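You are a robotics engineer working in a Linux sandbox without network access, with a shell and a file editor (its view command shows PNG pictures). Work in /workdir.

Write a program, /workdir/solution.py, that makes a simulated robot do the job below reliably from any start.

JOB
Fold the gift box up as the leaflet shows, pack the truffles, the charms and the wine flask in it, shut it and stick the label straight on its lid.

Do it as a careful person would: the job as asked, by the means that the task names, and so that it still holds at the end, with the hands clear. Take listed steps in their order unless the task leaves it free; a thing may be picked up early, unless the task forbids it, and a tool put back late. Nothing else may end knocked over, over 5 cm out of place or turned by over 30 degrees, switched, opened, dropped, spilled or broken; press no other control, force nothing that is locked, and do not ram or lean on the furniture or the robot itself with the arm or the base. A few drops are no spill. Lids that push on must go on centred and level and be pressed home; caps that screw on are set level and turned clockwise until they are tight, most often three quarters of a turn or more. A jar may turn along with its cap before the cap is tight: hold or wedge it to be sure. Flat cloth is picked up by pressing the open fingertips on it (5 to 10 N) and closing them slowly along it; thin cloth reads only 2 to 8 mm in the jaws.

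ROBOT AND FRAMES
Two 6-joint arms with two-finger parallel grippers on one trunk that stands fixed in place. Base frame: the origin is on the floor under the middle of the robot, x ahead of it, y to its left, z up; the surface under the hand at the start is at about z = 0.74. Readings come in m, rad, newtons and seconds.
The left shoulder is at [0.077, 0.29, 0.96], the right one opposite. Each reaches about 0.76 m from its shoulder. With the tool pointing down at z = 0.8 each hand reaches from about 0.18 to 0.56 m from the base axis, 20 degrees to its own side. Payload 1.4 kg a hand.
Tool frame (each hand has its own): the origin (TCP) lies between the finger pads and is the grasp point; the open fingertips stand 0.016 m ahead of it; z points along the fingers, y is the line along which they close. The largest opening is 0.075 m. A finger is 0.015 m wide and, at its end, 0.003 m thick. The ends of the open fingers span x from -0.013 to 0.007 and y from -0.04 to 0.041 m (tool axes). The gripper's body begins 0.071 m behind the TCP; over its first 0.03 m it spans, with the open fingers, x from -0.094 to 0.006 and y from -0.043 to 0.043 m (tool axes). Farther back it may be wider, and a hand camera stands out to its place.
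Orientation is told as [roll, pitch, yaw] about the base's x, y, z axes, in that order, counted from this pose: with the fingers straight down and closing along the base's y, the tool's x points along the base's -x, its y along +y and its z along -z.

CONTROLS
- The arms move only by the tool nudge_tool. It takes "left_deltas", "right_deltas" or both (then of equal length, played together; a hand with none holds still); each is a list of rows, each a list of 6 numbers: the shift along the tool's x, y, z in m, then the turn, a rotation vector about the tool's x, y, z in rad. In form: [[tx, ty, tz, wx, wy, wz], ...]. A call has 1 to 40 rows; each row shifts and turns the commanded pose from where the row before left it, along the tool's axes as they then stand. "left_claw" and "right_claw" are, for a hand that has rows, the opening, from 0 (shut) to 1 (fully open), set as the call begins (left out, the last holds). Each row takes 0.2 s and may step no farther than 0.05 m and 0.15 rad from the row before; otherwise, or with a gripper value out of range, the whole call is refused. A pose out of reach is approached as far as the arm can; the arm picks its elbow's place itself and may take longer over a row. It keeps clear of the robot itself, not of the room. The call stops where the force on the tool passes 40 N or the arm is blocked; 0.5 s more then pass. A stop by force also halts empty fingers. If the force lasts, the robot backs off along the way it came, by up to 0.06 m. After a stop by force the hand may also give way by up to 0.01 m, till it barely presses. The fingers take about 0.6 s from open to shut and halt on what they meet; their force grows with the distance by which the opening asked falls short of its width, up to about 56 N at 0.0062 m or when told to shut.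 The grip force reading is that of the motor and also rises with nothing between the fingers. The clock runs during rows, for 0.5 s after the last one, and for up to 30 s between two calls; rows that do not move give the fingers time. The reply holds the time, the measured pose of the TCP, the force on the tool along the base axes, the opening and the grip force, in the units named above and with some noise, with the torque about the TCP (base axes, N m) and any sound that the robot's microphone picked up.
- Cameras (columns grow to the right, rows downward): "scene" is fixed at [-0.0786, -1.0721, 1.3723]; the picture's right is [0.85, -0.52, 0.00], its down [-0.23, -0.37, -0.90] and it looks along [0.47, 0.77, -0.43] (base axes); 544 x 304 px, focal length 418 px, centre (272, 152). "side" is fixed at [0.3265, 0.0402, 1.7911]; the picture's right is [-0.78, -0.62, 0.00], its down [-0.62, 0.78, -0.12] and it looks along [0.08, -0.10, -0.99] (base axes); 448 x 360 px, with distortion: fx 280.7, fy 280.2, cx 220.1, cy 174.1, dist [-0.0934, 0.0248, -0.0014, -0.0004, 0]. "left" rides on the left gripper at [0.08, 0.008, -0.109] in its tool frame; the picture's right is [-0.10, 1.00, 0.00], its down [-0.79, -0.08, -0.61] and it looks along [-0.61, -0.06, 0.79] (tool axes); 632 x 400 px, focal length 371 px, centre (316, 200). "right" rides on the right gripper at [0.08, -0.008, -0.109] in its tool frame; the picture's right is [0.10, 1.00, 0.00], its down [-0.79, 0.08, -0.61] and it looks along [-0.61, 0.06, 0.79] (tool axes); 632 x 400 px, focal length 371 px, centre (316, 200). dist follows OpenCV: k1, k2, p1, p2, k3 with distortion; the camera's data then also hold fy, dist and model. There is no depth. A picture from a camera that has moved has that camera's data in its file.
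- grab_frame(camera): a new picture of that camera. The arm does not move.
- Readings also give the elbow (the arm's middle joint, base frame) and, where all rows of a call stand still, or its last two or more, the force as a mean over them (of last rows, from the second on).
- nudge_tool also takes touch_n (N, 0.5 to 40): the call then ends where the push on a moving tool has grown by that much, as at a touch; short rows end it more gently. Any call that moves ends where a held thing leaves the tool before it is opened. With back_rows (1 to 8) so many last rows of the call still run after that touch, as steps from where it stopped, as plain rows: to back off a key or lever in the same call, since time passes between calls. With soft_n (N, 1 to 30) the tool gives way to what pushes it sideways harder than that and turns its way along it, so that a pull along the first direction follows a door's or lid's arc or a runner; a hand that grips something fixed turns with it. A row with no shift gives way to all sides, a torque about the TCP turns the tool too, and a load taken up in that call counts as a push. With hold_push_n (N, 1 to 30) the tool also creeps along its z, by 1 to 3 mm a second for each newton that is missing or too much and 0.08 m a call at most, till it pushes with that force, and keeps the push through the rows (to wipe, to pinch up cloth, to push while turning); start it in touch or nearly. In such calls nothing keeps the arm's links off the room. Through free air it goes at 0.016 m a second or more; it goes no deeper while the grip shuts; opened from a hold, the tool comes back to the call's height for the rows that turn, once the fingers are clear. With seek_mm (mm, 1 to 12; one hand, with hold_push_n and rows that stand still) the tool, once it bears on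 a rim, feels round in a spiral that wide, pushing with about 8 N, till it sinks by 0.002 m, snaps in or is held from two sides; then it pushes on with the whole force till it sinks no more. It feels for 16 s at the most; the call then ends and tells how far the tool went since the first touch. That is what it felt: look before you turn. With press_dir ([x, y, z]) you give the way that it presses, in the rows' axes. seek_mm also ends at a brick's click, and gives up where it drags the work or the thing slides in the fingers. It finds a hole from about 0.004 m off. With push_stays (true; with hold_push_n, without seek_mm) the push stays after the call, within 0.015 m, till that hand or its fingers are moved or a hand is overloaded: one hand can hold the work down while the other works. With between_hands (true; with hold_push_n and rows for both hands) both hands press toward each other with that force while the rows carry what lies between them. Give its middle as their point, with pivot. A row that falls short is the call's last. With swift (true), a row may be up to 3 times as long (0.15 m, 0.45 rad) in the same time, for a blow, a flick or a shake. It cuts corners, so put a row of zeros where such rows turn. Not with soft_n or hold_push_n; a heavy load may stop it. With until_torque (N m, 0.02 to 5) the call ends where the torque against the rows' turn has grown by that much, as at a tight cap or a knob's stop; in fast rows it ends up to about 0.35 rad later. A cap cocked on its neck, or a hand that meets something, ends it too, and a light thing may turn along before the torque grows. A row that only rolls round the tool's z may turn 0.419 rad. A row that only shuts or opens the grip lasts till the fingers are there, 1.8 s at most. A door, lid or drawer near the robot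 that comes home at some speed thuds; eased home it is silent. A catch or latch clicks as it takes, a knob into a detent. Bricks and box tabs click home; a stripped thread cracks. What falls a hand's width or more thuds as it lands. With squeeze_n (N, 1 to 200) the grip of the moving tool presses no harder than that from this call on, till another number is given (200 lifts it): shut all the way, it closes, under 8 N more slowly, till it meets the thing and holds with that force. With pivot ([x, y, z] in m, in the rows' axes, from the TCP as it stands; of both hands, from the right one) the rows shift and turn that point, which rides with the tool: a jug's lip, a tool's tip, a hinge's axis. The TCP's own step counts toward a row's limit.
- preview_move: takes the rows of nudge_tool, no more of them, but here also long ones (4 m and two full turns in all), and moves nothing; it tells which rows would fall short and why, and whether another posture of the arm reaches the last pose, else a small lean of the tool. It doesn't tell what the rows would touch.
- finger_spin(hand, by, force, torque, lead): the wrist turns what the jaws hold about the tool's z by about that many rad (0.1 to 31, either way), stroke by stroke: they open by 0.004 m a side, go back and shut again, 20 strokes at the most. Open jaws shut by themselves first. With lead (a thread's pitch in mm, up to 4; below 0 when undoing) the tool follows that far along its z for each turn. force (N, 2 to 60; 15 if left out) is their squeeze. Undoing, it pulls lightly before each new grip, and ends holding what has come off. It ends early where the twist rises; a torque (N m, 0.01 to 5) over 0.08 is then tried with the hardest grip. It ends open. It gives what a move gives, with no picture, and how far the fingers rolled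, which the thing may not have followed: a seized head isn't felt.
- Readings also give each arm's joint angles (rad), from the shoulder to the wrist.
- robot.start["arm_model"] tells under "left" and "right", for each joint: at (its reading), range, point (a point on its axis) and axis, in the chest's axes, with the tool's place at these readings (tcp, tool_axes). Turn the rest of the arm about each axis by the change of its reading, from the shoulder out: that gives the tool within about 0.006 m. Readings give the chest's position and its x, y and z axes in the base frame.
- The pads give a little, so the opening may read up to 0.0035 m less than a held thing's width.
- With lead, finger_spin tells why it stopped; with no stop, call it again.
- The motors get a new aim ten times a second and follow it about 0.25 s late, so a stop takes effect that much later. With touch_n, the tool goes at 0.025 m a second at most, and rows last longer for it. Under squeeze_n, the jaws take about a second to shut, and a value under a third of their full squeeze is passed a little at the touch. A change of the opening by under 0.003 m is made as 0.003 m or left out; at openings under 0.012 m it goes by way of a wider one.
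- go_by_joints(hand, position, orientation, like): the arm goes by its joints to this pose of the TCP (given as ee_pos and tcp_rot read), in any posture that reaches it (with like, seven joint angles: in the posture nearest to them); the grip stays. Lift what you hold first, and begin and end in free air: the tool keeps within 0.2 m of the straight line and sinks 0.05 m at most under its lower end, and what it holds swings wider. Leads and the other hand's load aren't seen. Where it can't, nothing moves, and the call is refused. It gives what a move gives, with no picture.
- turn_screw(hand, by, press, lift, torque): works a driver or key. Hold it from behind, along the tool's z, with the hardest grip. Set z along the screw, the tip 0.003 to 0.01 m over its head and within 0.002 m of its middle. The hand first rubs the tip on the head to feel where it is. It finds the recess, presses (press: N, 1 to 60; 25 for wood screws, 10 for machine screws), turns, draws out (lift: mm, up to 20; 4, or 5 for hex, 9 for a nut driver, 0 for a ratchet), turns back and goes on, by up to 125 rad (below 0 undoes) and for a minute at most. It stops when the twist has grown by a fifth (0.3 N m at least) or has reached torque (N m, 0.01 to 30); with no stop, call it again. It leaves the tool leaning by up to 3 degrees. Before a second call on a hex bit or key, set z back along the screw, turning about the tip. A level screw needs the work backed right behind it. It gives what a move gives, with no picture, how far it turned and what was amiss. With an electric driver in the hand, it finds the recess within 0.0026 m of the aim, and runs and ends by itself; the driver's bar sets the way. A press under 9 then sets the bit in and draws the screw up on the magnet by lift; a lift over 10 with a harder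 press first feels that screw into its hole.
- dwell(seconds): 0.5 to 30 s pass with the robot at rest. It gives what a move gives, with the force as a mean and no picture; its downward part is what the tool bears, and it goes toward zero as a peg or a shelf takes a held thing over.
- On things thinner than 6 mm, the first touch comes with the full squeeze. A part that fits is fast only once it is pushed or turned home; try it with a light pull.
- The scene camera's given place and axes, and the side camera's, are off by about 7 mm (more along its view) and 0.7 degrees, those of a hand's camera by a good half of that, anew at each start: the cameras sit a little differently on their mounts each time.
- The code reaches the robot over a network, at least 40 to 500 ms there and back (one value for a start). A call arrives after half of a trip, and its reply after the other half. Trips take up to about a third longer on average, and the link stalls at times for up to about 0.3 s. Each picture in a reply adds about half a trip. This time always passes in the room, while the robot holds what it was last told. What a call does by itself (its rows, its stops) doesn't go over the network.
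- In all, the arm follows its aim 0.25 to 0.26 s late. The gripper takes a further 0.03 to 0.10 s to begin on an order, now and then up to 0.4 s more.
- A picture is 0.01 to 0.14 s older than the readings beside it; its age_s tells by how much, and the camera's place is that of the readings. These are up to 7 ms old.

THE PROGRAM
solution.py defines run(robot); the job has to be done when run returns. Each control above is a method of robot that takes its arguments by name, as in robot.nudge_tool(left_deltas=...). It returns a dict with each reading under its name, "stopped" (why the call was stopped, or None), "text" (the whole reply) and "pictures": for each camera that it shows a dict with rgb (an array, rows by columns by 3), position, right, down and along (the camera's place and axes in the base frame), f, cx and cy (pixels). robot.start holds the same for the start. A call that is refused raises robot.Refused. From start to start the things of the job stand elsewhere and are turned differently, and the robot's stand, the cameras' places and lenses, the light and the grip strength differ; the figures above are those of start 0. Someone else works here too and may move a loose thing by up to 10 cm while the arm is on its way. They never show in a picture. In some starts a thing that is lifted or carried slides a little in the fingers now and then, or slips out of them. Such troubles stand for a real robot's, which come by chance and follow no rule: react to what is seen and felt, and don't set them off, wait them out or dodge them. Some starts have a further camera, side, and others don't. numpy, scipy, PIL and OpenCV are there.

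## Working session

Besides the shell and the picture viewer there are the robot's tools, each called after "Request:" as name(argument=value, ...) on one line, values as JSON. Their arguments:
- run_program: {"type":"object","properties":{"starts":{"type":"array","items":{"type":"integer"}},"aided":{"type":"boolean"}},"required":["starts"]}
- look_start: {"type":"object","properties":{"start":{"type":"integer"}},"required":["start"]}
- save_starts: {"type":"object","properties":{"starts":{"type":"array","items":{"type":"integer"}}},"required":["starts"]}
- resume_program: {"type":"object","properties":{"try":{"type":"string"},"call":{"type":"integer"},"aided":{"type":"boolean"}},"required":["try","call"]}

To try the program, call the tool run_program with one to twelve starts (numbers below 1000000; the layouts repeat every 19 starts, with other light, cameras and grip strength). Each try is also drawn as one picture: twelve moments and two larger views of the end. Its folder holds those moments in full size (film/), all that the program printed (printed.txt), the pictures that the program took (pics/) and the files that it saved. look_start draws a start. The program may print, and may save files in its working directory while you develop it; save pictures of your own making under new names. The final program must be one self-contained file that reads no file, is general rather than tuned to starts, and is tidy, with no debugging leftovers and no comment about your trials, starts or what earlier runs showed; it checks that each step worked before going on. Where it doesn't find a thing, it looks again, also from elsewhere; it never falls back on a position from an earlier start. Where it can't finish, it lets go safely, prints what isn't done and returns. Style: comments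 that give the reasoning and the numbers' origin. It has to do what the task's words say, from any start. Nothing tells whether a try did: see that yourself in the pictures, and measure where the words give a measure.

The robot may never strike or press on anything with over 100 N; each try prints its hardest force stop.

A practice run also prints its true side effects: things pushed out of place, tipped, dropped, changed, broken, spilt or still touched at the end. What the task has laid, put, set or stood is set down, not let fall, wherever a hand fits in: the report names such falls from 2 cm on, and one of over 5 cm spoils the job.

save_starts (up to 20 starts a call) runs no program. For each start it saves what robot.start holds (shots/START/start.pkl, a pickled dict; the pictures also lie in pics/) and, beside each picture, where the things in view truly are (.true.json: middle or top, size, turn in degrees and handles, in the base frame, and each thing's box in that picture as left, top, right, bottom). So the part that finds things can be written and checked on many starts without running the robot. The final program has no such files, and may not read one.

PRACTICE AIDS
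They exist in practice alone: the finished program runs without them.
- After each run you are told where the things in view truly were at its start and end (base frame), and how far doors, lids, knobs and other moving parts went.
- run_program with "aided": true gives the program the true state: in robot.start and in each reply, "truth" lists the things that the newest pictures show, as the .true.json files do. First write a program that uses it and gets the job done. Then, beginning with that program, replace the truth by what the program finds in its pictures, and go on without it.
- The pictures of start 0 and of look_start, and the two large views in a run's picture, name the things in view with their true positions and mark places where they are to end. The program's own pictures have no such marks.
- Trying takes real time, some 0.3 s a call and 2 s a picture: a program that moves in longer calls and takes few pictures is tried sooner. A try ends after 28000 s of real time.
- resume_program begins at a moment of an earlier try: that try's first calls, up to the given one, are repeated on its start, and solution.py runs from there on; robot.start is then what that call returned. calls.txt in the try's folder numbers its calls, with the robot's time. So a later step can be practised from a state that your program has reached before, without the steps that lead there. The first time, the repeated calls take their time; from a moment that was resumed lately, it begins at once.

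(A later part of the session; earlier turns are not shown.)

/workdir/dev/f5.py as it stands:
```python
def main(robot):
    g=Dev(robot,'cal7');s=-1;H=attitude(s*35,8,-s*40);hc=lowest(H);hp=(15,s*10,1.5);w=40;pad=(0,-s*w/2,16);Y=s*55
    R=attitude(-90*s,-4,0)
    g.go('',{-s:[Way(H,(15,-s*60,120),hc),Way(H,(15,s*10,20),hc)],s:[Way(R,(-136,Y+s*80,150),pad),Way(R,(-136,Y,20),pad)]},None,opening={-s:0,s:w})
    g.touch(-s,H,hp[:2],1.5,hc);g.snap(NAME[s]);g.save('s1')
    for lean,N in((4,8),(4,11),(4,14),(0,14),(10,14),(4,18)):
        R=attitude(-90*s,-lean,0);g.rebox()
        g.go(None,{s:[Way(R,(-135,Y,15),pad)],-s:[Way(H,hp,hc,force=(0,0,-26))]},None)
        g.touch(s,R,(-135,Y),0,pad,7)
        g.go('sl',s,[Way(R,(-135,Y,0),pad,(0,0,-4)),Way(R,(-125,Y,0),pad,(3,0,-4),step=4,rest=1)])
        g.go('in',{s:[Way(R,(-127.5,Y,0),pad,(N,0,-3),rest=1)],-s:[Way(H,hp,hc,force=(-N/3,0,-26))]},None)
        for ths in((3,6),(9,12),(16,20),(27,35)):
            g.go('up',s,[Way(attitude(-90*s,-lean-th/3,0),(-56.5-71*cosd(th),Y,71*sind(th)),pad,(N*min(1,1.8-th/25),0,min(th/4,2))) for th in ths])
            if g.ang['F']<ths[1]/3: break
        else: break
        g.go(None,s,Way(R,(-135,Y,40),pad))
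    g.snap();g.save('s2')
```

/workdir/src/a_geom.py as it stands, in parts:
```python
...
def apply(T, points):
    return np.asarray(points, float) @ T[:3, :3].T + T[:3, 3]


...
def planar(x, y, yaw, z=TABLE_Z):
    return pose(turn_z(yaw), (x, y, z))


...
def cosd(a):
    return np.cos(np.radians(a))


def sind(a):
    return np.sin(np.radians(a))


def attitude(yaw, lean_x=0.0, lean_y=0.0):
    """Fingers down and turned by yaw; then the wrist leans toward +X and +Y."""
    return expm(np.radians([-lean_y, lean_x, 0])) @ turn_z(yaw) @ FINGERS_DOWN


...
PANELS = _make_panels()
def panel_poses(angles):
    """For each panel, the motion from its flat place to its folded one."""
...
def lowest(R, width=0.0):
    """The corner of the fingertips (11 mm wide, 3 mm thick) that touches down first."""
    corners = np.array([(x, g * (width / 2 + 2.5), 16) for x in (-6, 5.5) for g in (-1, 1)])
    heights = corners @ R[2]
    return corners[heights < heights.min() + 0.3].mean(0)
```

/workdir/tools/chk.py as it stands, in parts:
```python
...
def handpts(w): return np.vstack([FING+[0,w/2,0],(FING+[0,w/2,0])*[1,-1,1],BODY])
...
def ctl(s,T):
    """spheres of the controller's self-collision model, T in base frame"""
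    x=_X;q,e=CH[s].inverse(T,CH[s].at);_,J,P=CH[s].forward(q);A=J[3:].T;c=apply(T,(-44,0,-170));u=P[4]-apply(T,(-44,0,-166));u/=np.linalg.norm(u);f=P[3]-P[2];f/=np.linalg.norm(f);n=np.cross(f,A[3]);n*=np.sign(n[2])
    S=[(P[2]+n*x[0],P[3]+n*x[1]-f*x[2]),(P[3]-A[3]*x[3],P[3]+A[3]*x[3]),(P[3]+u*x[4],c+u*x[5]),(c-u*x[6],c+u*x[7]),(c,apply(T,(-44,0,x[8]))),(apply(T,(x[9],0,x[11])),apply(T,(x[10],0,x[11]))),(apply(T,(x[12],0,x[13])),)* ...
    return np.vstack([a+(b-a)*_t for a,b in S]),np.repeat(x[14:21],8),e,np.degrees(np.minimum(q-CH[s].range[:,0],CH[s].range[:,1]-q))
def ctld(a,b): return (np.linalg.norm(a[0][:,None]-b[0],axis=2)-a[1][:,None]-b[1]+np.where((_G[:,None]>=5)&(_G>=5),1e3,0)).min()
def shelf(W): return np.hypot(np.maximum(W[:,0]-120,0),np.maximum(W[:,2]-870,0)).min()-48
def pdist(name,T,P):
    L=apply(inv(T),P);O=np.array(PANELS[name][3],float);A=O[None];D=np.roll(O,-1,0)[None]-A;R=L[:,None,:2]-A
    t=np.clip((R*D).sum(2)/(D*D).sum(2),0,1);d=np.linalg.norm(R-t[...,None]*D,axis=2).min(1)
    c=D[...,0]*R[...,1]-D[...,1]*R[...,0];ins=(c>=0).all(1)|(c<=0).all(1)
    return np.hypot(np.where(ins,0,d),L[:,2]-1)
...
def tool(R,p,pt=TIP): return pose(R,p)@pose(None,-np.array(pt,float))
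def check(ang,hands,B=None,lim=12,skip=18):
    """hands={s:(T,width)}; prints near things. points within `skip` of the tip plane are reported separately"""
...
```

Request:
resume_program(try="012_start7", call=19, aided=true)

```text
start 7: the program ran to its end; ended at 65 s after 26 calls; force stops 1, the hardest at 40 N; side effects: gift box is still touched; gift box front is still touched; picture: runs/030_start7/film.png
truly, at the start (base frame, m): gift box middle [0.383, 0.024, 0.741], turned -70.0 degrees; truffles middle [0.388, 0.352, 0.753], turned 74.0 degrees; gift box inside top [0.387, 0.026, 0.743], turned -70.0 degrees; charms middle [0.47, 0.328, 0.753], turned 74.0 degrees; wine flask middle [0.307, 0.376, 0.755], turned 164.0 degrees; label middle [0.395, -0.358, 0.815], turned -105.0 degrees; gift box left inner wall middle [0.313, 0.218, 0.741], turned to 0.0 degrees (shut 90.0, open 0.0); gift box left wall top middle [0.326, 0.182, 0.741], turned to 0.0 degrees (shut 90.0, open 0.0); gift box left outer wall middle [0.339, 0.146, 0.741], turned to -0.0 degrees (shut 90.0, open 0.0); gift box front wall middle [0.297, -0.007, 0.741], turned to 0.0 degrees (shut 90.0, open 0.0); gift box right front ear middle [0.338, -0.115, 0.741], turned to -0.0 degrees (shut 90.0, open 0.0); gift box left back ear middle [0.429, 0.164, 0.741], turned to 0.0 degrees (shut 90.0, open 0.0); gift box left front ear middle [0.259, 0.101, 0.741], turned to -0.0 degrees (shut 90.0, open 0.0); gift tray middle [0.388, 0.352, 0.746], turned 74.0 degrees; gift box right outer wall middle [0.428, -0.097, 0.741], turned to -0.0 degrees (shut 90.0, open 0.0); gift box left lid wing middle [0.517, 0.189, 0.741], turned to 0.0 degrees (shut 90.0, open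 0.0)
truly, at the end (base frame, m): gift box middle [0.39, 0.025, 0.741], turned -67.0 degrees; truffles middle [0.388, 0.352, 0.753], turned 74.0 degrees; gift box inside top [0.393, 0.027, 0.743], turned -67.0 degrees; charms middle [0.47, 0.328, 0.753], turned 74.0 degrees; wine flask middle [0.307, 0.376, 0.755], turned 164.0 degrees; label middle [0.395, -0.358, 0.815], turned -105.0 degrees; gift box front wall middle [0.305, -0.01, 0.742], turned to 0.7 degrees (shut 90.0, open 0.0); gift box right front ear middle [0.351, -0.116, 0.742], turned to 0.3 degrees (shut 90.0, open 0.0); gift box back wall middle [0.475, 0.061, 0.741], turned to -0.0 degrees (shut 90.0, open 0.0); gift box right outer wall middle [0.439, -0.093, 0.742], turned to 0.3 degrees (shut 90.0, open 0.0); gift box left outer wall middle [0.34, 0.144, 0.742], turned to 0.2 degrees (shut 90.0, open 0.0); gift box right back ear middle [0.518, -0.046, 0.742], turned to 0.3 degrees (shut 90.0, open 0.0); gift box left back ear middle [0.429, 0.167, 0.742], turned to 0.1 degrees (shut 90.0, open 0.0); gift box left front ear middle [0.261, 0.097, 0.742], turned to 0.0 degrees (shut 90.0, open 0.0); gift box right wall top middle [0.454, -0.129, 0.742], turned to -0.1 degrees (shut 90.0, open 0.0); gift box lid middle [0.558, 0.096, 0.742], turned to 0.0 degrees (shut 90.0, open 0.0)
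truly, parts that move: gift box left inner wall turns from 90 (shut) to 0 (open) degrees: 0 at the start, 0 to 0 on the way, 0 at the end; gift box left wall top turns from 90 (shut) to 0 (open) degrees: 0 at the start, 0 to 0 on the way, -0 at the end; gift box left outer wall turns from 90 (shut) to 0 (open) degrees: -0 at the start, -0 to 0.2 on the way, 0.2 at the end; gift box front wall turns from 90 (shut) to 0 (open) degrees: 0 at the start, 0 to 20.8 on the way, 0.7 at the end; gift box right front ear turns from 90 (shut) to 0 (open) degrees: -0 at the start, -0 to 0.3 on the way, 0.3 at the end; gift box left back ear turns from 90 (shut) to 0 (open) degrees: 0 at the start, 0 to 0.1 on the way, 0.1 at the end; gift box left front ear turns from 90 (shut) to 0 (open) degrees: -0 at the start, -0 to -0 on the way, 0 at the end; gift box right outer wall turns from 90 (shut) to 0 (open) degrees: -0 at the start, -0 to 0.3 on the way, 0.3 at the end
```

```bash
cd /workdir; cat $(ls -d runs/*|tail -1)/dbg.txt
```

```text
 L [14.9 -8.8 21.0] F[-1  1  2] w0 R [-137.2  -56.5   19.0] F[-2 -2  1] w40 box(383 24 741 y20 t0)
  touch 1 dz 3.1 Fz 12.0
SAVED s1 call 23
  touch -1 dz 1.5 Fz 6.4
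sl R [-128.9  -54.2    0.1] F[-6  1  5] w40 box(383 24 741 y20 t0)
in R [-127.3  -53.8    0.6] F[-8  1  2] w41 L [ 7.1  2.7 -8.9] F[ 2  0 29] w0 box(383 24 741 y20 t0)
up R [-126.5  -53.9    8.1] F[-6  2 -2] w41 F=6 box(383 24 741 y20 t0)
up R [-125.1  -54.1   16.1] F[-7  1 -3] w41 F=12 box(383 24 741 y20 t0)
up R [-122.1  -54.5   25.6] F[-4  3 -2] w41 F=20 box(384 24 741 y20 t0)
up R [-98.6 -53.2  46.2] F[ 1  0 -2] w40 F=3 box(384 24 741 y20 t0)
  touch -1 dz -0.1 Fz 8.5
sl R [-129.9  -54.8    0.6] F[-3  2  5] w40 box(384 24 741 y20 t0)
in R [-126.6  -54.9    0.6] F[-13   0   2] w41 L [ 6.0  2.5 -8.6] F[ 3  2 28] w0 box(384 24 741 y20 t0)
up R [-125.2  -55.7    9.9] F[-8  2  0] w41 F=7 box(384 24 741 y21 t0)
up R [-123.2  -56.4   17.3] F[-9  1  1] w41 F=13 box(385 24 741 y21 t0)
up R [-120.2  -56.9   26.7] F[-9  2  0] w41 F=21 box(385 24 741 y21 t0)
up R [-93.1 -51.8  46.8] F[1 1 0] w40 F=4 box(385 24 741 y21 t0)
  touch -1 dz -0.2 Fz 10.4
sl R [-130.0  -54.6   -0.2] F[-7  0  5] w40 box(385 24 741 y21 t0)
   !! stopped in row 3 (left hand): the force on the tool passed its limit at 40 N (the readings are from after the stop); the commanded pose is now the measured one
in R [-113.7  -58.3    1.8] F[-1  0  2] w40 L [ 13.4 -13.2   4.8] F[1 0 6] w0 box(390 25 741 y23 t0)
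ABORT
```

```bash
cd /workdir
cat > /tmp/a.py <<'E'
import sys;sys.path.insert(0,'tools')
from chk import *
import itertools
Bs=[planar(*a) for a in((383,-24,-20),(442,-60,-30),(463,-120,-9),(320,-120,-23),(432,60,-19),(369,80,-31),(330,0,0),(440,0,0))]
Y=55;w=30
def wk(th,r,lx,ly,y=Y): return tool(attitude(-90,lx,ly),(-56.5-r*cosd(th),y,r*sind(th)),(0,-w/2,16))
S=[(0,wk(0,71,-4,0)),(30,wk(30,71,-12,0)),(50,wk(50,69,-20,10)),(80,wk(80,58,-25,28)),(110,wk(110,55,-25,30)),(140,wk(140,55,-25,30))]
tree=cKDTree(np.vstack([apply(T,handpts(w)) for _,T in S]));H=handpts(0);o=[];CW=[[ctl(1,B@T) for _,T in S] for B in Bs]
PP=[panel_poses({'front':t}) for t in(90,105,120,140)]
for hx,hy,yaw,lx,ly in itertools.product((25,),(10,-10),(0,15,30,45,60,80),(0,8),(-25,-33,-40)):
    R=attitude(yaw,lx,ly);T=tool(R,(hx,hy,2),lowest(R));P=apply(T,H);d=tree.query(P)[0].min();z=P[H[:,2]<-20,2].min()
    if d<10 or z<8: continue
    pw=min(pdist(n,pp[n],P).min() for pp in PP for n in('front',('front ear',-1)))
    C=[ctl(-1,B@T) for B in Bs];c=[min(ctld(a,b) for a in cw) for b,cw in zip(C,CW)];e=[k[2]<1 and k[3].min()>8 for k in C];o.append((int(sum(e)),round(min(c)),round(d),round(pw),round(z),hx,hy,yaw,lx,ly,''.join('.x'[not k] for k in e)))
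for x in sorted(o,key=lambda x:(-x[0],-min(x[1],x[2],x[3]*2)))[:8]: print(x)
for th,T in S: print(th,[check({'front':th},{1:(T,w)},B) for B in (Bs[3],Bs[6])])
E
python3 /tmp/a.py
```

```text
(8, 54, 43, 19, 28, 25, -10, 30, 8, -25, '........')
(8, 45, 36, 18, 29, 25, -10, 45, 8, -25, '........')
(8, 54, 29, 14, 14, 25, -10, 0, 8, -40, '........')
(8, 63, 37, 13, 24, 25, -10, 15, 8, -33, '........')
(8, 38, 25, 16, 28, 25, 10, 30, 8, -25, '........')
(8, 45, 24, 22, 28, 25, -10, 15, 8, -25, '........')
(8, 33, 23, 14, 30, 25, -10, 60, 8, -25, '........')
(8, 34, 21, 17, 29, 25, 10, 45, 8, -25, '........')
0 ['L shelf:-18 (front:1)', 'L shelf:-7 (front:1)']
30 ['L shelf:-21 (front:1)', 'L shelf:-10 (front:1)']
50 ['L shelf:-9 (front:0)', 'L shelf:-5 (front:0)']
80 ['L front:5@5,-15,-3', 'L front:5@5,-15,-3']
110 ['L front:11@5,-15,-3', 'L front:11@5,-15,-3']
140 ['L (front:0)', 'L (front:0)']
```

```bash
cd /workdir; cat > /tmp/a.py <<'E'
import sys;sys.path.insert(0,'tools')
from chk import *
Bs=[planar(335,y,0) for y in(-130,0,130)];H=handpts(1.5);far=H[:,2]<-5
def grip(th,ph,be,lid=0):
    W=panel_poses({'back':th,('wing',1):ph,'lid':lid})[('wing',1)];z=np.array([sind(be),-cosd(be),0]);y=np.array([0,0,-1.])
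    return W@tool(np.c_[np.cross(y,z),y,z],(188,122,1))
for th in(15,40,65,90,115,140):
    print('th',th)
    for ph in(35,20,5,-10):
        row=''
        for be in range(-60,41,10):
            T=grip(th,ph,be);P=apply(T,H);PP=panel_poses({'back':th,'front':82,('wing',1):ph});c=''
            for B in Bs:
                k=ctl(1,B@T);c+='.' if k[2]<1 and k[3].min()>6 and shelf(apply(B,P))>0 else 'x'
            d=min(pdist(n,PP[n],P[far][::3]).min() for n in('front',('front ear',1)));b=min(pdist(n,PP[n],P[H[:,2]<-54][::2]).min() for n in PANELS)
            row+=' %4d%s%s'%(be,c,'T' if P[far,2].min()<8 else 'F' if d<6 else 'P' if b<6 else ' ')
        print('%4d'%ph,row)
E
python3 /tmp/a.py
```

```text
th 15
  35   -60xxx   -50xxx   -40xxx   -30xxx   -20xxx   -10..x     0...    10...    20...    30...    40... 
  20   -60xxx   -50xxx   -40xxx   -30xxx   -20xxx   -10..x     0..x    10...    20...    30...T   40xx.T
   5   -60xxx   -50xxxT  -40xxxT  -30xxxT  -20xxxT  -10.xxT    0.xxT   10..xT   20.xxT   30xxxT   40xxxT
 -10   -60xxxT  -50xxxT  -40xxxT  -30xxxT  -20xxxT  -10xxxT    0xxxT   10xxxT   20xxxT   30xxxT   40xxxT
th 40
  35   -60xxx   -50xxx   -40x.x   -30...   -20...   -10...     0...    10...    20...    30xxx    40xxxT
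  20   -60xxx   -50xxx   -40xxx   -30..x   -20..x   -10...     0...    10...    20xx.    30xxxT   40xxxT
   5   -60xxx   -50xxx   -40xxx   -30xxx   -20.xx   -10..x     0.xx    10xxxT   20xxxT   30xxxT   40xxxT
 -10   -60xxx   -50xxx   -40xxx   -30xxx   -20xxx   -10xxxT    0xxxT   10xxxT   20xxxT   30xxxT   40xxxT
th 65
  35   -60...   -50...   -40...   -30...   -20...   -10...     0...    10xx.    20xxx    30xxxT   40xxxT
  20   -60...   -50...   -40...   -30...   -20...   -10...     0...    10xxx    20xxxT   30xxxT   40xxxT
   5   -60xxx   -50..x   -40..x   -30..x   -20..x   -10..x     0.xx    10xxxT   20xxxT   30xxxT   40xxxT
 -10   -60xxx   -50xxx   -40xxx   -30.xx   -20.xx   -10xxx     0xxx    10xxxT   20xxxT   30xxxT   40xxxT
th 90
  35   -60...   -50...   -40...   -30...   -20...   -10...     0xxx    10xxx    20xxxT   30xxxT   40xxxT
  20   -60...   -50...   -40...   -30...   -20...   -10...     0xxx    10xxx    20xxxT   30xxxT   40xxxT
   5   -60...   -50...   -40...   -30...   -20..x   -10..x     0xxx    10xxx    20xxxT   30xxxT   40xxxT
 -10   -60...   -50...   -40..x   -30..x   -20..x   -10.xx     0.xx    10xxx    20xxxT   30xxxT   40xxxT
th 115
  35   -60...   -50..x   -40.xx   -30.xx   -20xxx   -10xxxT    0xxxT   10xxxT   20xxxT   30xxxT   40xxxT
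  20   -60...   -50...   -40...   -30.x.   -20xxx   -10xxx     0xxxT   10xxxT   20xxxT   30xxxT   40xxxT
   5   -60...   -50...   -40...   -30..x   -20..x   -10x.x     0xxx    10xxxT   20xxxT   30xxxT   40xxxT
 -10   -60...   -50..x   -40..x   -30..x   -20..x   -10.xx     0.xx    10xxx    20xxxT   30xxxT   40xxxT
th 140
  35   -60xxx   -50xxxT  -40xxxT  -30xxxT  -20xxxT  -10xxxT    0xxxT   10xxxT   20xxxT   30xxxT   40xxxT
  20   -60xxx   -50xxx   -40xxx   -30xxxT  -20xxxT  -10xxxT    0xxxT   10xxxT   20xxxT   30xxxT   40xxxT
   5   -60xxx   -50xxx   -40xxx   -30xxx   -20xxx   -10xxxT    0xxxT   10xxxT   20xxxT   30xxxT   40xxxT
 -10   -60xxx   -50xxx   -40xxx   -30.xx   -20.xx   -10.xx     0xxx    10xxx    20xxxT   30xxxT   40xxxT
```

```bash
cd /workdir; ls; ls src dev tools; cat src/a_geom.py
```

```text
__pycache__
dev
pics
runs
shots
solution.py
src
start0
tools
v
dev:
__pycache__
e1.py
e2.py
e3.py
e4.py
e5.py
e6.py
e7.py
e8.py
e9.py
f1.py
f2.py
f3.py
f4.py
f5.py
f6.py
k0.py
m0.py
m1.py
m2.py

src:
a_geom.py
b_arm.py
x_dev.py

tools:
__pycache__
cal1.py
cal2.py
cal3.py
cal4.py
chk.py
fit0.py
half.json
kin.py
layouts.py
mk.sh
mkstate.py
mont.py
mos.py
rect.py
selfcol.py
tips.py
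up.py
import cv2
import numpy as np
from scipy.ndimage import map_coordinates
from scipy.optimize import least_squares
from scipy.spatial.transform import Rotation

# Lengths are in mm and angles in degrees, unless a name says otherwise.
# The "box frame" has its origin under the middle of the box's floor, X toward
# the lid (away from the robot), Y to the left and Z up from the table.
LEFT, RIGHT = 1, -1
NAME = {LEFT: "left", RIGHT: "right"}
TABLE_Z = 740.0
FINGERS_DOWN = np.diag([-1.0, 1.0, -1.0])
TIP = np.array([0.0, 0.0, 16.0])        # end of the shut fingers, tool frame
OPENING = 75.0


# ---------------------------------------------------------------- rigid motions

def expm(rotvec):
    return cv2.Rodrigues(np.asarray(rotvec, float))[0]


def logm(R):
    return Rotation.from_matrix(R).as_rotvec()


def pose(R=None, p=(0, 0, 0)):
    T = np.eye(4)
    if R is not None:
        T[:3, :3] = R
    T[:3, 3] = p
    return T


def inv(T):
    return pose(T[:3, :3].T, -T[:3, :3].T @ T[:3, 3])


def apply(T, points):
    return np.asarray(points, float) @ T[:3, :3].T + T[:3, 3]


def turn_z(angle):
    return expm([0, 0, np.radians(angle)])


def planar(x, y, yaw, z=TABLE_Z):
    return pose(turn_z(yaw), (x, y, z))


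def yaw_of(T):
    return np.degrees(np.arctan2(T[1, 0], T[0, 0]))


def cosd(a):
    return np.cos(np.radians(a))


def sind(a):
    return np.sin(np.radians(a))


def attitude(yaw, lean_x=0.0, lean_y=0.0):
    """Fingers down and turned by yaw; then the wrist leans toward +X and +Y."""
    return expm(np.radians([-lean_y, lean_x, 0])) @ turn_z(yaw) @ FINGERS_DOWN


class Chain:
    """One arm's kinematics, from the model that the robot gives at the start."""
    JOINTS = [0, 1, 3, 4, 5, 6]         # the third of the seven readings is a dummy

    def __init__(self, model, chest):
        self.at = np.array(model["at"])[self.JOINTS]
        self.range = np.array(model["range"])[self.JOINTS]
        self.points = apply(chest, 1e3 * np.array(model["point"])[self.JOINTS])
        axes = np.array(model["axis"])[self.JOINTS] @ chest[:3, :3].T
        self.axes = axes / np.linalg.norm(axes, axis=1)[:, None]
        R = Rotation.from_matrix(np.array(model["tool_axes"]).T).as_matrix()
        self.tool = chest @ pose(R, 1e3 * np.array(model["tcp"]))

    def forward(self, q):
        """The tool's pose, the Jacobian and a point on each joint's axis."""
        T, axes, points = np.eye(4), [], []
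        for axis, point, angle in zip(self.axes, self.points, q - self.at):
            axes.append(T[:3, :3] @ axis)
            points.append(apply(T, point))
            R = expm(axis * angle)
            T = T @ pose(R, point - R @ point)
        T, axes, points = T @ self.tool, np.array(axes), np.array(points)
        return T, np.vstack([np.cross(axes, T[:3, 3] - points).T, axes.T]), points

    def inverse(self, goal, q):
        """Joint angles for a pose, searched from q, and what is left over in mm."""
        scale = np.array([1, 1, 1, 300, 300, 300.0])
        for _ in range(40):
            T, J, _ = self.forward(q)
            e = scale * np.r_[goal[:3, 3] - T[:3, 3], logm(goal[:3, :3] @ T[:3, :3].T)]
            if np.abs(e).max() < 0.01:
                break
            J = J * scale[:, None]
            step = np.linalg.solve(J.T @ J + 10 * np.eye(6), J.T @ e)
            q = np.clip(q + step * min(1, 0.4 / np.abs(step).max()), *self.range.T)
        return q, np.linalg.norm(e)


# ---------------------------------------------------------------- the box blank

def _both(half):
    return half + [(x, -y) for x, y in half[::-1]]


def _make_panels():
    """name: (parent, point on the crease, axis that folds it up, flat outline)."""
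    panels = {
        "floor": (None, None, None, _both([(-56.5, 93.4), (56.5, 93.4)])),
        "front": ("floor", (-56.5, 0), (0, 1), _both([(-127.5, 90), (-56.5, 90)])),
        "back": ("floor", (56.5, 0), (0, -1), _both([(56.5, 90), (127.5, 90)])),
        "lid": ("back", (127.5, 0), (0, -1), _both([(127.5, 82), (237, 82)])),
        "tuck": ("lid", (237, 0), (0, -1),
                 _both([(237, 77), (278, 77), (289, 74), (297, 66), (300, 55)])),
    }
    ear = [(60, 90), (60, 140.5), (110, 140.5), (123.5, 117), (125.5, 90)]
    wing = [(129, 82), (130.5, 92), (135, 103), (142, 114), (151, 125), (162, 135),
            (175, 144), (208, 144), (230, 82)]
    for s in (LEFT, RIGHT):
        for name, parent, y, outline in (
                ("front ear", "front", 90, [(-x, y) for x, y in ear]),
                ("back ear", "back", 90, ear),
                ("wing", "lid", 82, wing),
                ("outer", "floor", 93.4, [(-58, 93.4), (-58, 164.4), (58, 164.4), (58, 93.4)]),
                ("top", ("outer", s), 164.4, [(-56, 164.4), (-55, 171.2), (55, 171.2), (56, 164.4)]),
                ("inner", ("top", s), 171.2,
                 [(-55, 171.2), (-51.5, 239.5), (51.5, 239.5), (55, 171.2)])):
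            panels[name, s] = (parent, (0, s * y), (s, 0), [(u, s * v) for u, v in outline])
    return panels


PANELS = _make_panels()


def panel_poses(angles):
    """For each panel, the motion from its flat place to its folded one."""
    poses = {}
    for name, (parent, point, axis, _) in PANELS.items():
        if parent is None:
            poses[name] = np.eye(4)
            continue
        R = expm(np.radians(angles.get(name, 0.0)) * np.array([*axis, 0.0]))
        p = np.array([*point, 1.0])
        poses[name] = poses[parent] @ pose(R, p - R @ p)
    return poses


def lowest(R, width=0.0):
    """The corner of the fingertips (11 mm wide, 3 mm thick) that touches down first."""
    corners = np.array([(x, g * (width / 2 + 2.5), 16) for x in (-6, 5.5) for g in (-1, 1)])
    heights = corners @ R[2]
    return corners[heights < heights.min() + 0.3].mean(0)
```

```bash
cd /workdir; cat src/b_arm.py src/x_dev.py; cat tools/mk.sh
```

```text
# ---------------------------------------------------------------- moving the arms

# Joint stiffness in N mm/rad: the motors' gains (from the lag of the readings
# under load), less a quarter for the links' own flex.
STIFFNESS = 0.75e3 * np.array([300, 330, 400, 17, 14, 10.0])


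class Way:
    """A waypoint: the tool's point `point` is at p, and exerts `force` (N) there.

    `step` is the travel per row of 0.2 s on the way to it, `rest` the rows spent there.
    """

    def __init__(self, R, p, point=TIP, force=(0, 0, 0), step=40.0, rest=0):
        self.R, self.p = R, np.array(p, float)
        self.point, self.force = np.array(point, float), np.array(force, float)
        self.step, self.rest = step, rest

    def pose(self):
        return pose(self.R, self.p - self.R @ self.point)

    def within(self, frame):
        R = frame[:3, :3]
        return Way(R @ self.R, apply(frame, self.p), self.point, R @ self.force,
                   self.step, self.rest)

    def rows_from(self, last):
        travel = np.linalg.norm(self.p - apply(last.pose(), self.point))
        turn = np.linalg.norm(logm(last.R.T @ self.R))
        load = np.linalg.norm(self.force - last.force)
        return max(1, int(np.ceil(max(travel / self.step, turn / 0.125, load / 8) - 1e-6)))

    def blend(self, last, t):
        start = apply(last.pose(), self.point)
        return Way(last.R @ expm(t * logm(last.R.T @ self.R)), start + t * (self.p - start),
                   self.point, last.force + t * (self.force - last.force))


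class Arm:
    """One arm: what it was told, what it reads and where it truly is."""

    def __init__(self, side, reply):
        self.side, self.name = side, NAME[side]
        chest = pose(np.array(reply["chest axes"]).T, 1e3 * np.array(reply["chest position"]))
        self.chain = Chain(reply["arm_model"][self.name], chest)
        self.offsets = np.zeros(6)      # true joint angles less the readings
        self.shift = np.zeros(3)        # what is left over near the present work
        self.mount = None               # the hand camera's pose in the tool frame
        self.update(reply)
        self.rebase()

    def update(self, reply):
        R = Rotation.from_euler("xyz", reply[self.name + "_tcp_rot"]).as_matrix()
        self.read = pose(R @ FINGERS_DOWN, 1e3 * np.array(reply[self.name + "_ee_pos"]))
        self.q = np.array(reply[self.name + "_joint angles"])[Chain.JOINTS]
        self.width = 1e3 * reply[self.name + "_width"]
        self.felt = np.array(reply[self.name + "_force"])

    def rebase(self):
        """After a stop the robot counts its rows from where the tool has got to."""
        self.told, self.q_told = self.read, self.q + self.offsets
        T = self.true()
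        self.way = Way(T[:3, :3], apply(T, TIP))

    def true(self):
        T = self.chain.forward(self.q + self.offsets)[0]
        return pose(None, self.shift) @ T @ inv(self.chain.forward(self.q)[0]) @ self.read

    def command(self, way):
        """The pose to ask for: the soft joints must be aimed past a point to push on it."""
        q, _ = self.chain.inverse(pose(None, -self.shift) @ way.pose(), self.q_told)
        self.q_told = q
        wrench = np.r_[way.force, np.cross(way.R @ way.point, way.force)]
        q = q + self.chain.forward(q)[1].T @ wrench / STIFFNESS
        return self.chain.forward(q - self.offsets)[0]


class Rig:
    """Plays lists of waypoints on one arm or both."""

    def __init__(self, robot):
        self.robot = robot
        self.arm = {s: Arm(s, robot.start) for s in NAME}

    def call(self, tool, **arguments):
        reply = getattr(self.robot, tool)(**arguments)
        for arm in self.arm.values():
            arm.update(reply)
        return reply

    def play(self, paths, frame=np.eye(4), opening=None, **options):
        """Moves through paths = {side: [Way, ...]}; tells whether nothing stopped it.

        Two paths run in step, waypoint by waypoint. `opening` = {side: mm} is set first.
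        """
        poses = {s: [self.arm[s].told] for s in paths}
        for k in range(max(map(len, paths.values()))):
            ways = {s: path[k].within(frame) if k < len(path) else self.arm[s].way
                    for s, path in paths.items()}
            n = max(way.rows_from(self.arm[s].way) for s, way in ways.items())
            rest = max(path[k].rest for path in paths.values() if k < len(path))
            for s, way in ways.items():
                arm = self.arm[s]
                poses[s] += [arm.command(way.blend(arm.way, (i + 1) / n)) for i in range(n)]
                poses[s] += [poses[s][-1]] * rest
                arm.way = way
        rows = self._rows(poses)
        for s, width in (opening or {}).items():
            options[NAME[s] + "_claw"] = float(np.clip(width / OPENING, 0, 1))
        for first in range(0, len(rows[next(iter(paths))]), 40):
            deltas = {NAME[s] + "_deltas": rows[s][first:first + 40] for s in paths}
            reply = self.call("nudge_tool", **deltas, **options)
            short = [s for s in paths if NAME[s] + " hand out of reach" in reply["text"]]
            if reply["stopped"] or short:
                for s in paths:
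                    if reply["stopped"] or s in short:
                        self.arm[s].rebase()
                    else:
                        self.arm[s].told = self._after(poses[s][0], rows[s][:first + 40])
                return False
        for s in paths:
            self.arm[s].told = poses[s][-1]
        return True

    @staticmethod
    def _rows(poses):
        """Steps between successive poses, split where one is too long for a row."""
        rows = {s: [] for s in poses}
        for k in range(1, len(next(iter(poses.values())))):
            steps = {s: inv(p[k - 1]) @ p[k] for s, p in poses.items()}
            n = max(1 + int(max(np.linalg.norm(d[:3, 3]) / 49,
                                np.linalg.norm(logm(d[:3, :3])) / 0.148))
                    for d in steps.values())
            for s, d in steps.items():
                turn = logm(d[:3, :3]) / n
                rows[s] += [[*map(float, expm(-turn * i) @ d[:3, 3] / n / 1e3), *map(float, turn)]
                            for i in range(n)]
        return rows

    @staticmethod
    def _after(T, rows):
        for row in rows:
            T = T @ pose(expm(row[3:]), 1e3 * np.array(row[:3]))
        return T

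    def move(self, side, ways, frame=np.eye(4), opening=None, **options):
        opening = None if opening is None else {side: opening}
        return self.play({side: ways}, frame, opening, **options)

import pickle,sys
np.set_printoptions(precision=1,floatmode='fixed',suppress=True,linewidth=170)
LOG=open('dbg.txt','w')
def dbg(*a): print(*a,file=LOG,flush=True)
SHORT={'front wall':('F','front'),'back wall':('B','back'),'lid':('L','lid'),'tuck flap':('T','tuck')}
for s_ in NAME:
    for n_,k_,p_ in(('front ear','fe','front ear'),('back ear','be','back ear'),('outer wall','o','outer'),('wall top','t','top'),('inner wall','i','inner'),('lid wing','w','wing')): SHORT[NAME[s_]+' '+n_]=(NAME[s_][0]+k_,(p_,s_))
def truth_text(tr):
    o=[]
    for t in tr or []:
        n=t['name'][9:]
        if n in SHORT and abs(t['now'])>1.9: o.append('%s=%.0f'%(SHORT[n][0],t['now']))
        if t['name']=='gift box': o.append('box(%.0f %.0f %.0f y%.0f t%.0f)'%(*np.array(t['centre'])*1e3,t['yaw']+90,t['tilt']))
    return ' '.join(sorted(o))
def truth_box(tr):
    T={t['name']:t for t in tr};b=T['gift box'];return planar(b['centre'][0]*1e3,b['centre'][1]*1e3,b['yaw']+90)
class Abort(Exception): pass
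def run(robot):
    try: main(robot)
    except Abort: pass
class Dev(Rig):
    lax=False
    """truth-driven rig for experiments"""
    def __init__(s,robot,f=None,base=19):
        s.base=base
        s.robot=robot;s.truth=robot.start.get('truth');s.ang={}
        if f and f.startswith('cal'):
            st=pickle.load(open('/workdir/v/state%s.pkl'%f[3:],'rb'));r=dict(robot.start);r['arm_model']=st['model'];s.arm={k:Arm(k,r) for k in NAME}
            for k,a in s.arm.items():
                a.offsets=st['off'][a.name];a.mount=pose(st['X'][a.name][:3,:3],st['X'][a.name][:3,3]*1e3);a.rebase();c=st['cmd'][a.name];a.told=pose(c[:3,:3],c[:3,3]*1e3)
        elif f: s.arm=pickle.load(open('/workdir/runs/%s.pkl'%f,'rb'));s.arm={k:s.unp(v) for k,v in s.arm.items()}
        s.B=truth_box(s.truth)
    def unp(s,d):
        a=Arm.__new__(Arm);a.__dict__.update(d);c=Chain.__new__(Chain);c.__dict__.update(d['chain']);a.chain=c;w=Way.__new__(Way);w.__dict__.update(d['way']);a.way=w;return a
    def save(s,name):
        pickle.dump({k:dict(a.__dict__,chain=a.chain.__dict__,way=a.way.__dict__) for k,a in s.arm.items()},open(name+'.pkl','wb'));dbg('SAVED',name,'call',s.base+s.robot._n)
    def call(s,tool,**k):
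        r=Rig.call(s,tool,**k) if tool!='grab_frame' else s.robot.grab_frame(**k)
        s.truth=r.get('truth') or s.truth;s.reply=r
        for t in s.truth:
            if t['name'][9:] in SHORT: s.ang[SHORT[t['name'][9:]][0]]=t['now']
        ex=[l for l in r['text'].split('\n') if not l.startswith(('left_','right_','chest','time_s','left joints','right joints','stops so far'))]
        if ex and tool!='grab_frame': dbg('   !!',' '.join(ex)[:230])
        return r
    def snap(s,c='scene'): return s.call('grab_frame',camera=c)['pictures'][c]
    def rebox(s): s.B=truth_box(s.truth)
    def tip(s,k,pt=None): return apply(inv(s.B)@s.arm[k].true(),s.arm[k].way.point if pt is None else pt)
    def go(s,tag,k,ways,opening=None,**o):
        P=k if isinstance(k,dict) else {k:ways if isinstance(ways,list) else [ways]}
        ok=s.play(P,s.B,opening if isinstance(opening,dict) or opening is None else {k:opening},**o)
        if tag is not None: dbg(tag,*['%s %s F%s w%.0f'%('LR'[h<0],s.tip(h),(s.B[:3,:3].T@s.arm[h].felt).round().astype(int),s.arm[h].width) for h in P],truth_text(s.truth))
        if not ok and not s.lax: dbg('ABORT');s.snap();raise Abort
        return ok
    def touch(s,k,R,xy,z0=0,pt=TIP,F=10):
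        """press on a known height and correct the arm's z; k may be a dict side->(R,xy,pt)"""
        D=k if isinstance(k,dict) else {k:(R,xy,pt)}
        for i in range(3):
            s.go(None,{k:[Way(R,(*xy,z0+4),pt,step=12),Way(R,(*xy,z0),pt,(0,0,-F),step=4,rest=2)] for k,(R,xy,pt) in D.items()},None);ok=True
            for k in D:
                a=s.arm[k];T=a.true();low=min(apply(T,(x,g*(a.width/2+y),16))[2] for x in(-6,5.5) for g in(-1,1) for y in(0,2.5))-TABLE_Z
                dz=z0-low-.13*max(a.felt[2],0)
                if a.felt[2]<4: dz+=1;ok=False
                a.shift[2]+=dz;dbg('  touch',k,'dz %.1f Fz %.1f'%(dz,a.felt[2]))
            if ok: break
#!/bin/sh
# mk.sh experiment.py  -> solution.py
cd /workdir; cat src/a_geom.py src/b_arm.py src/x_dev.py "$@" > solution.py; python3 -m py_compile solution.py
```

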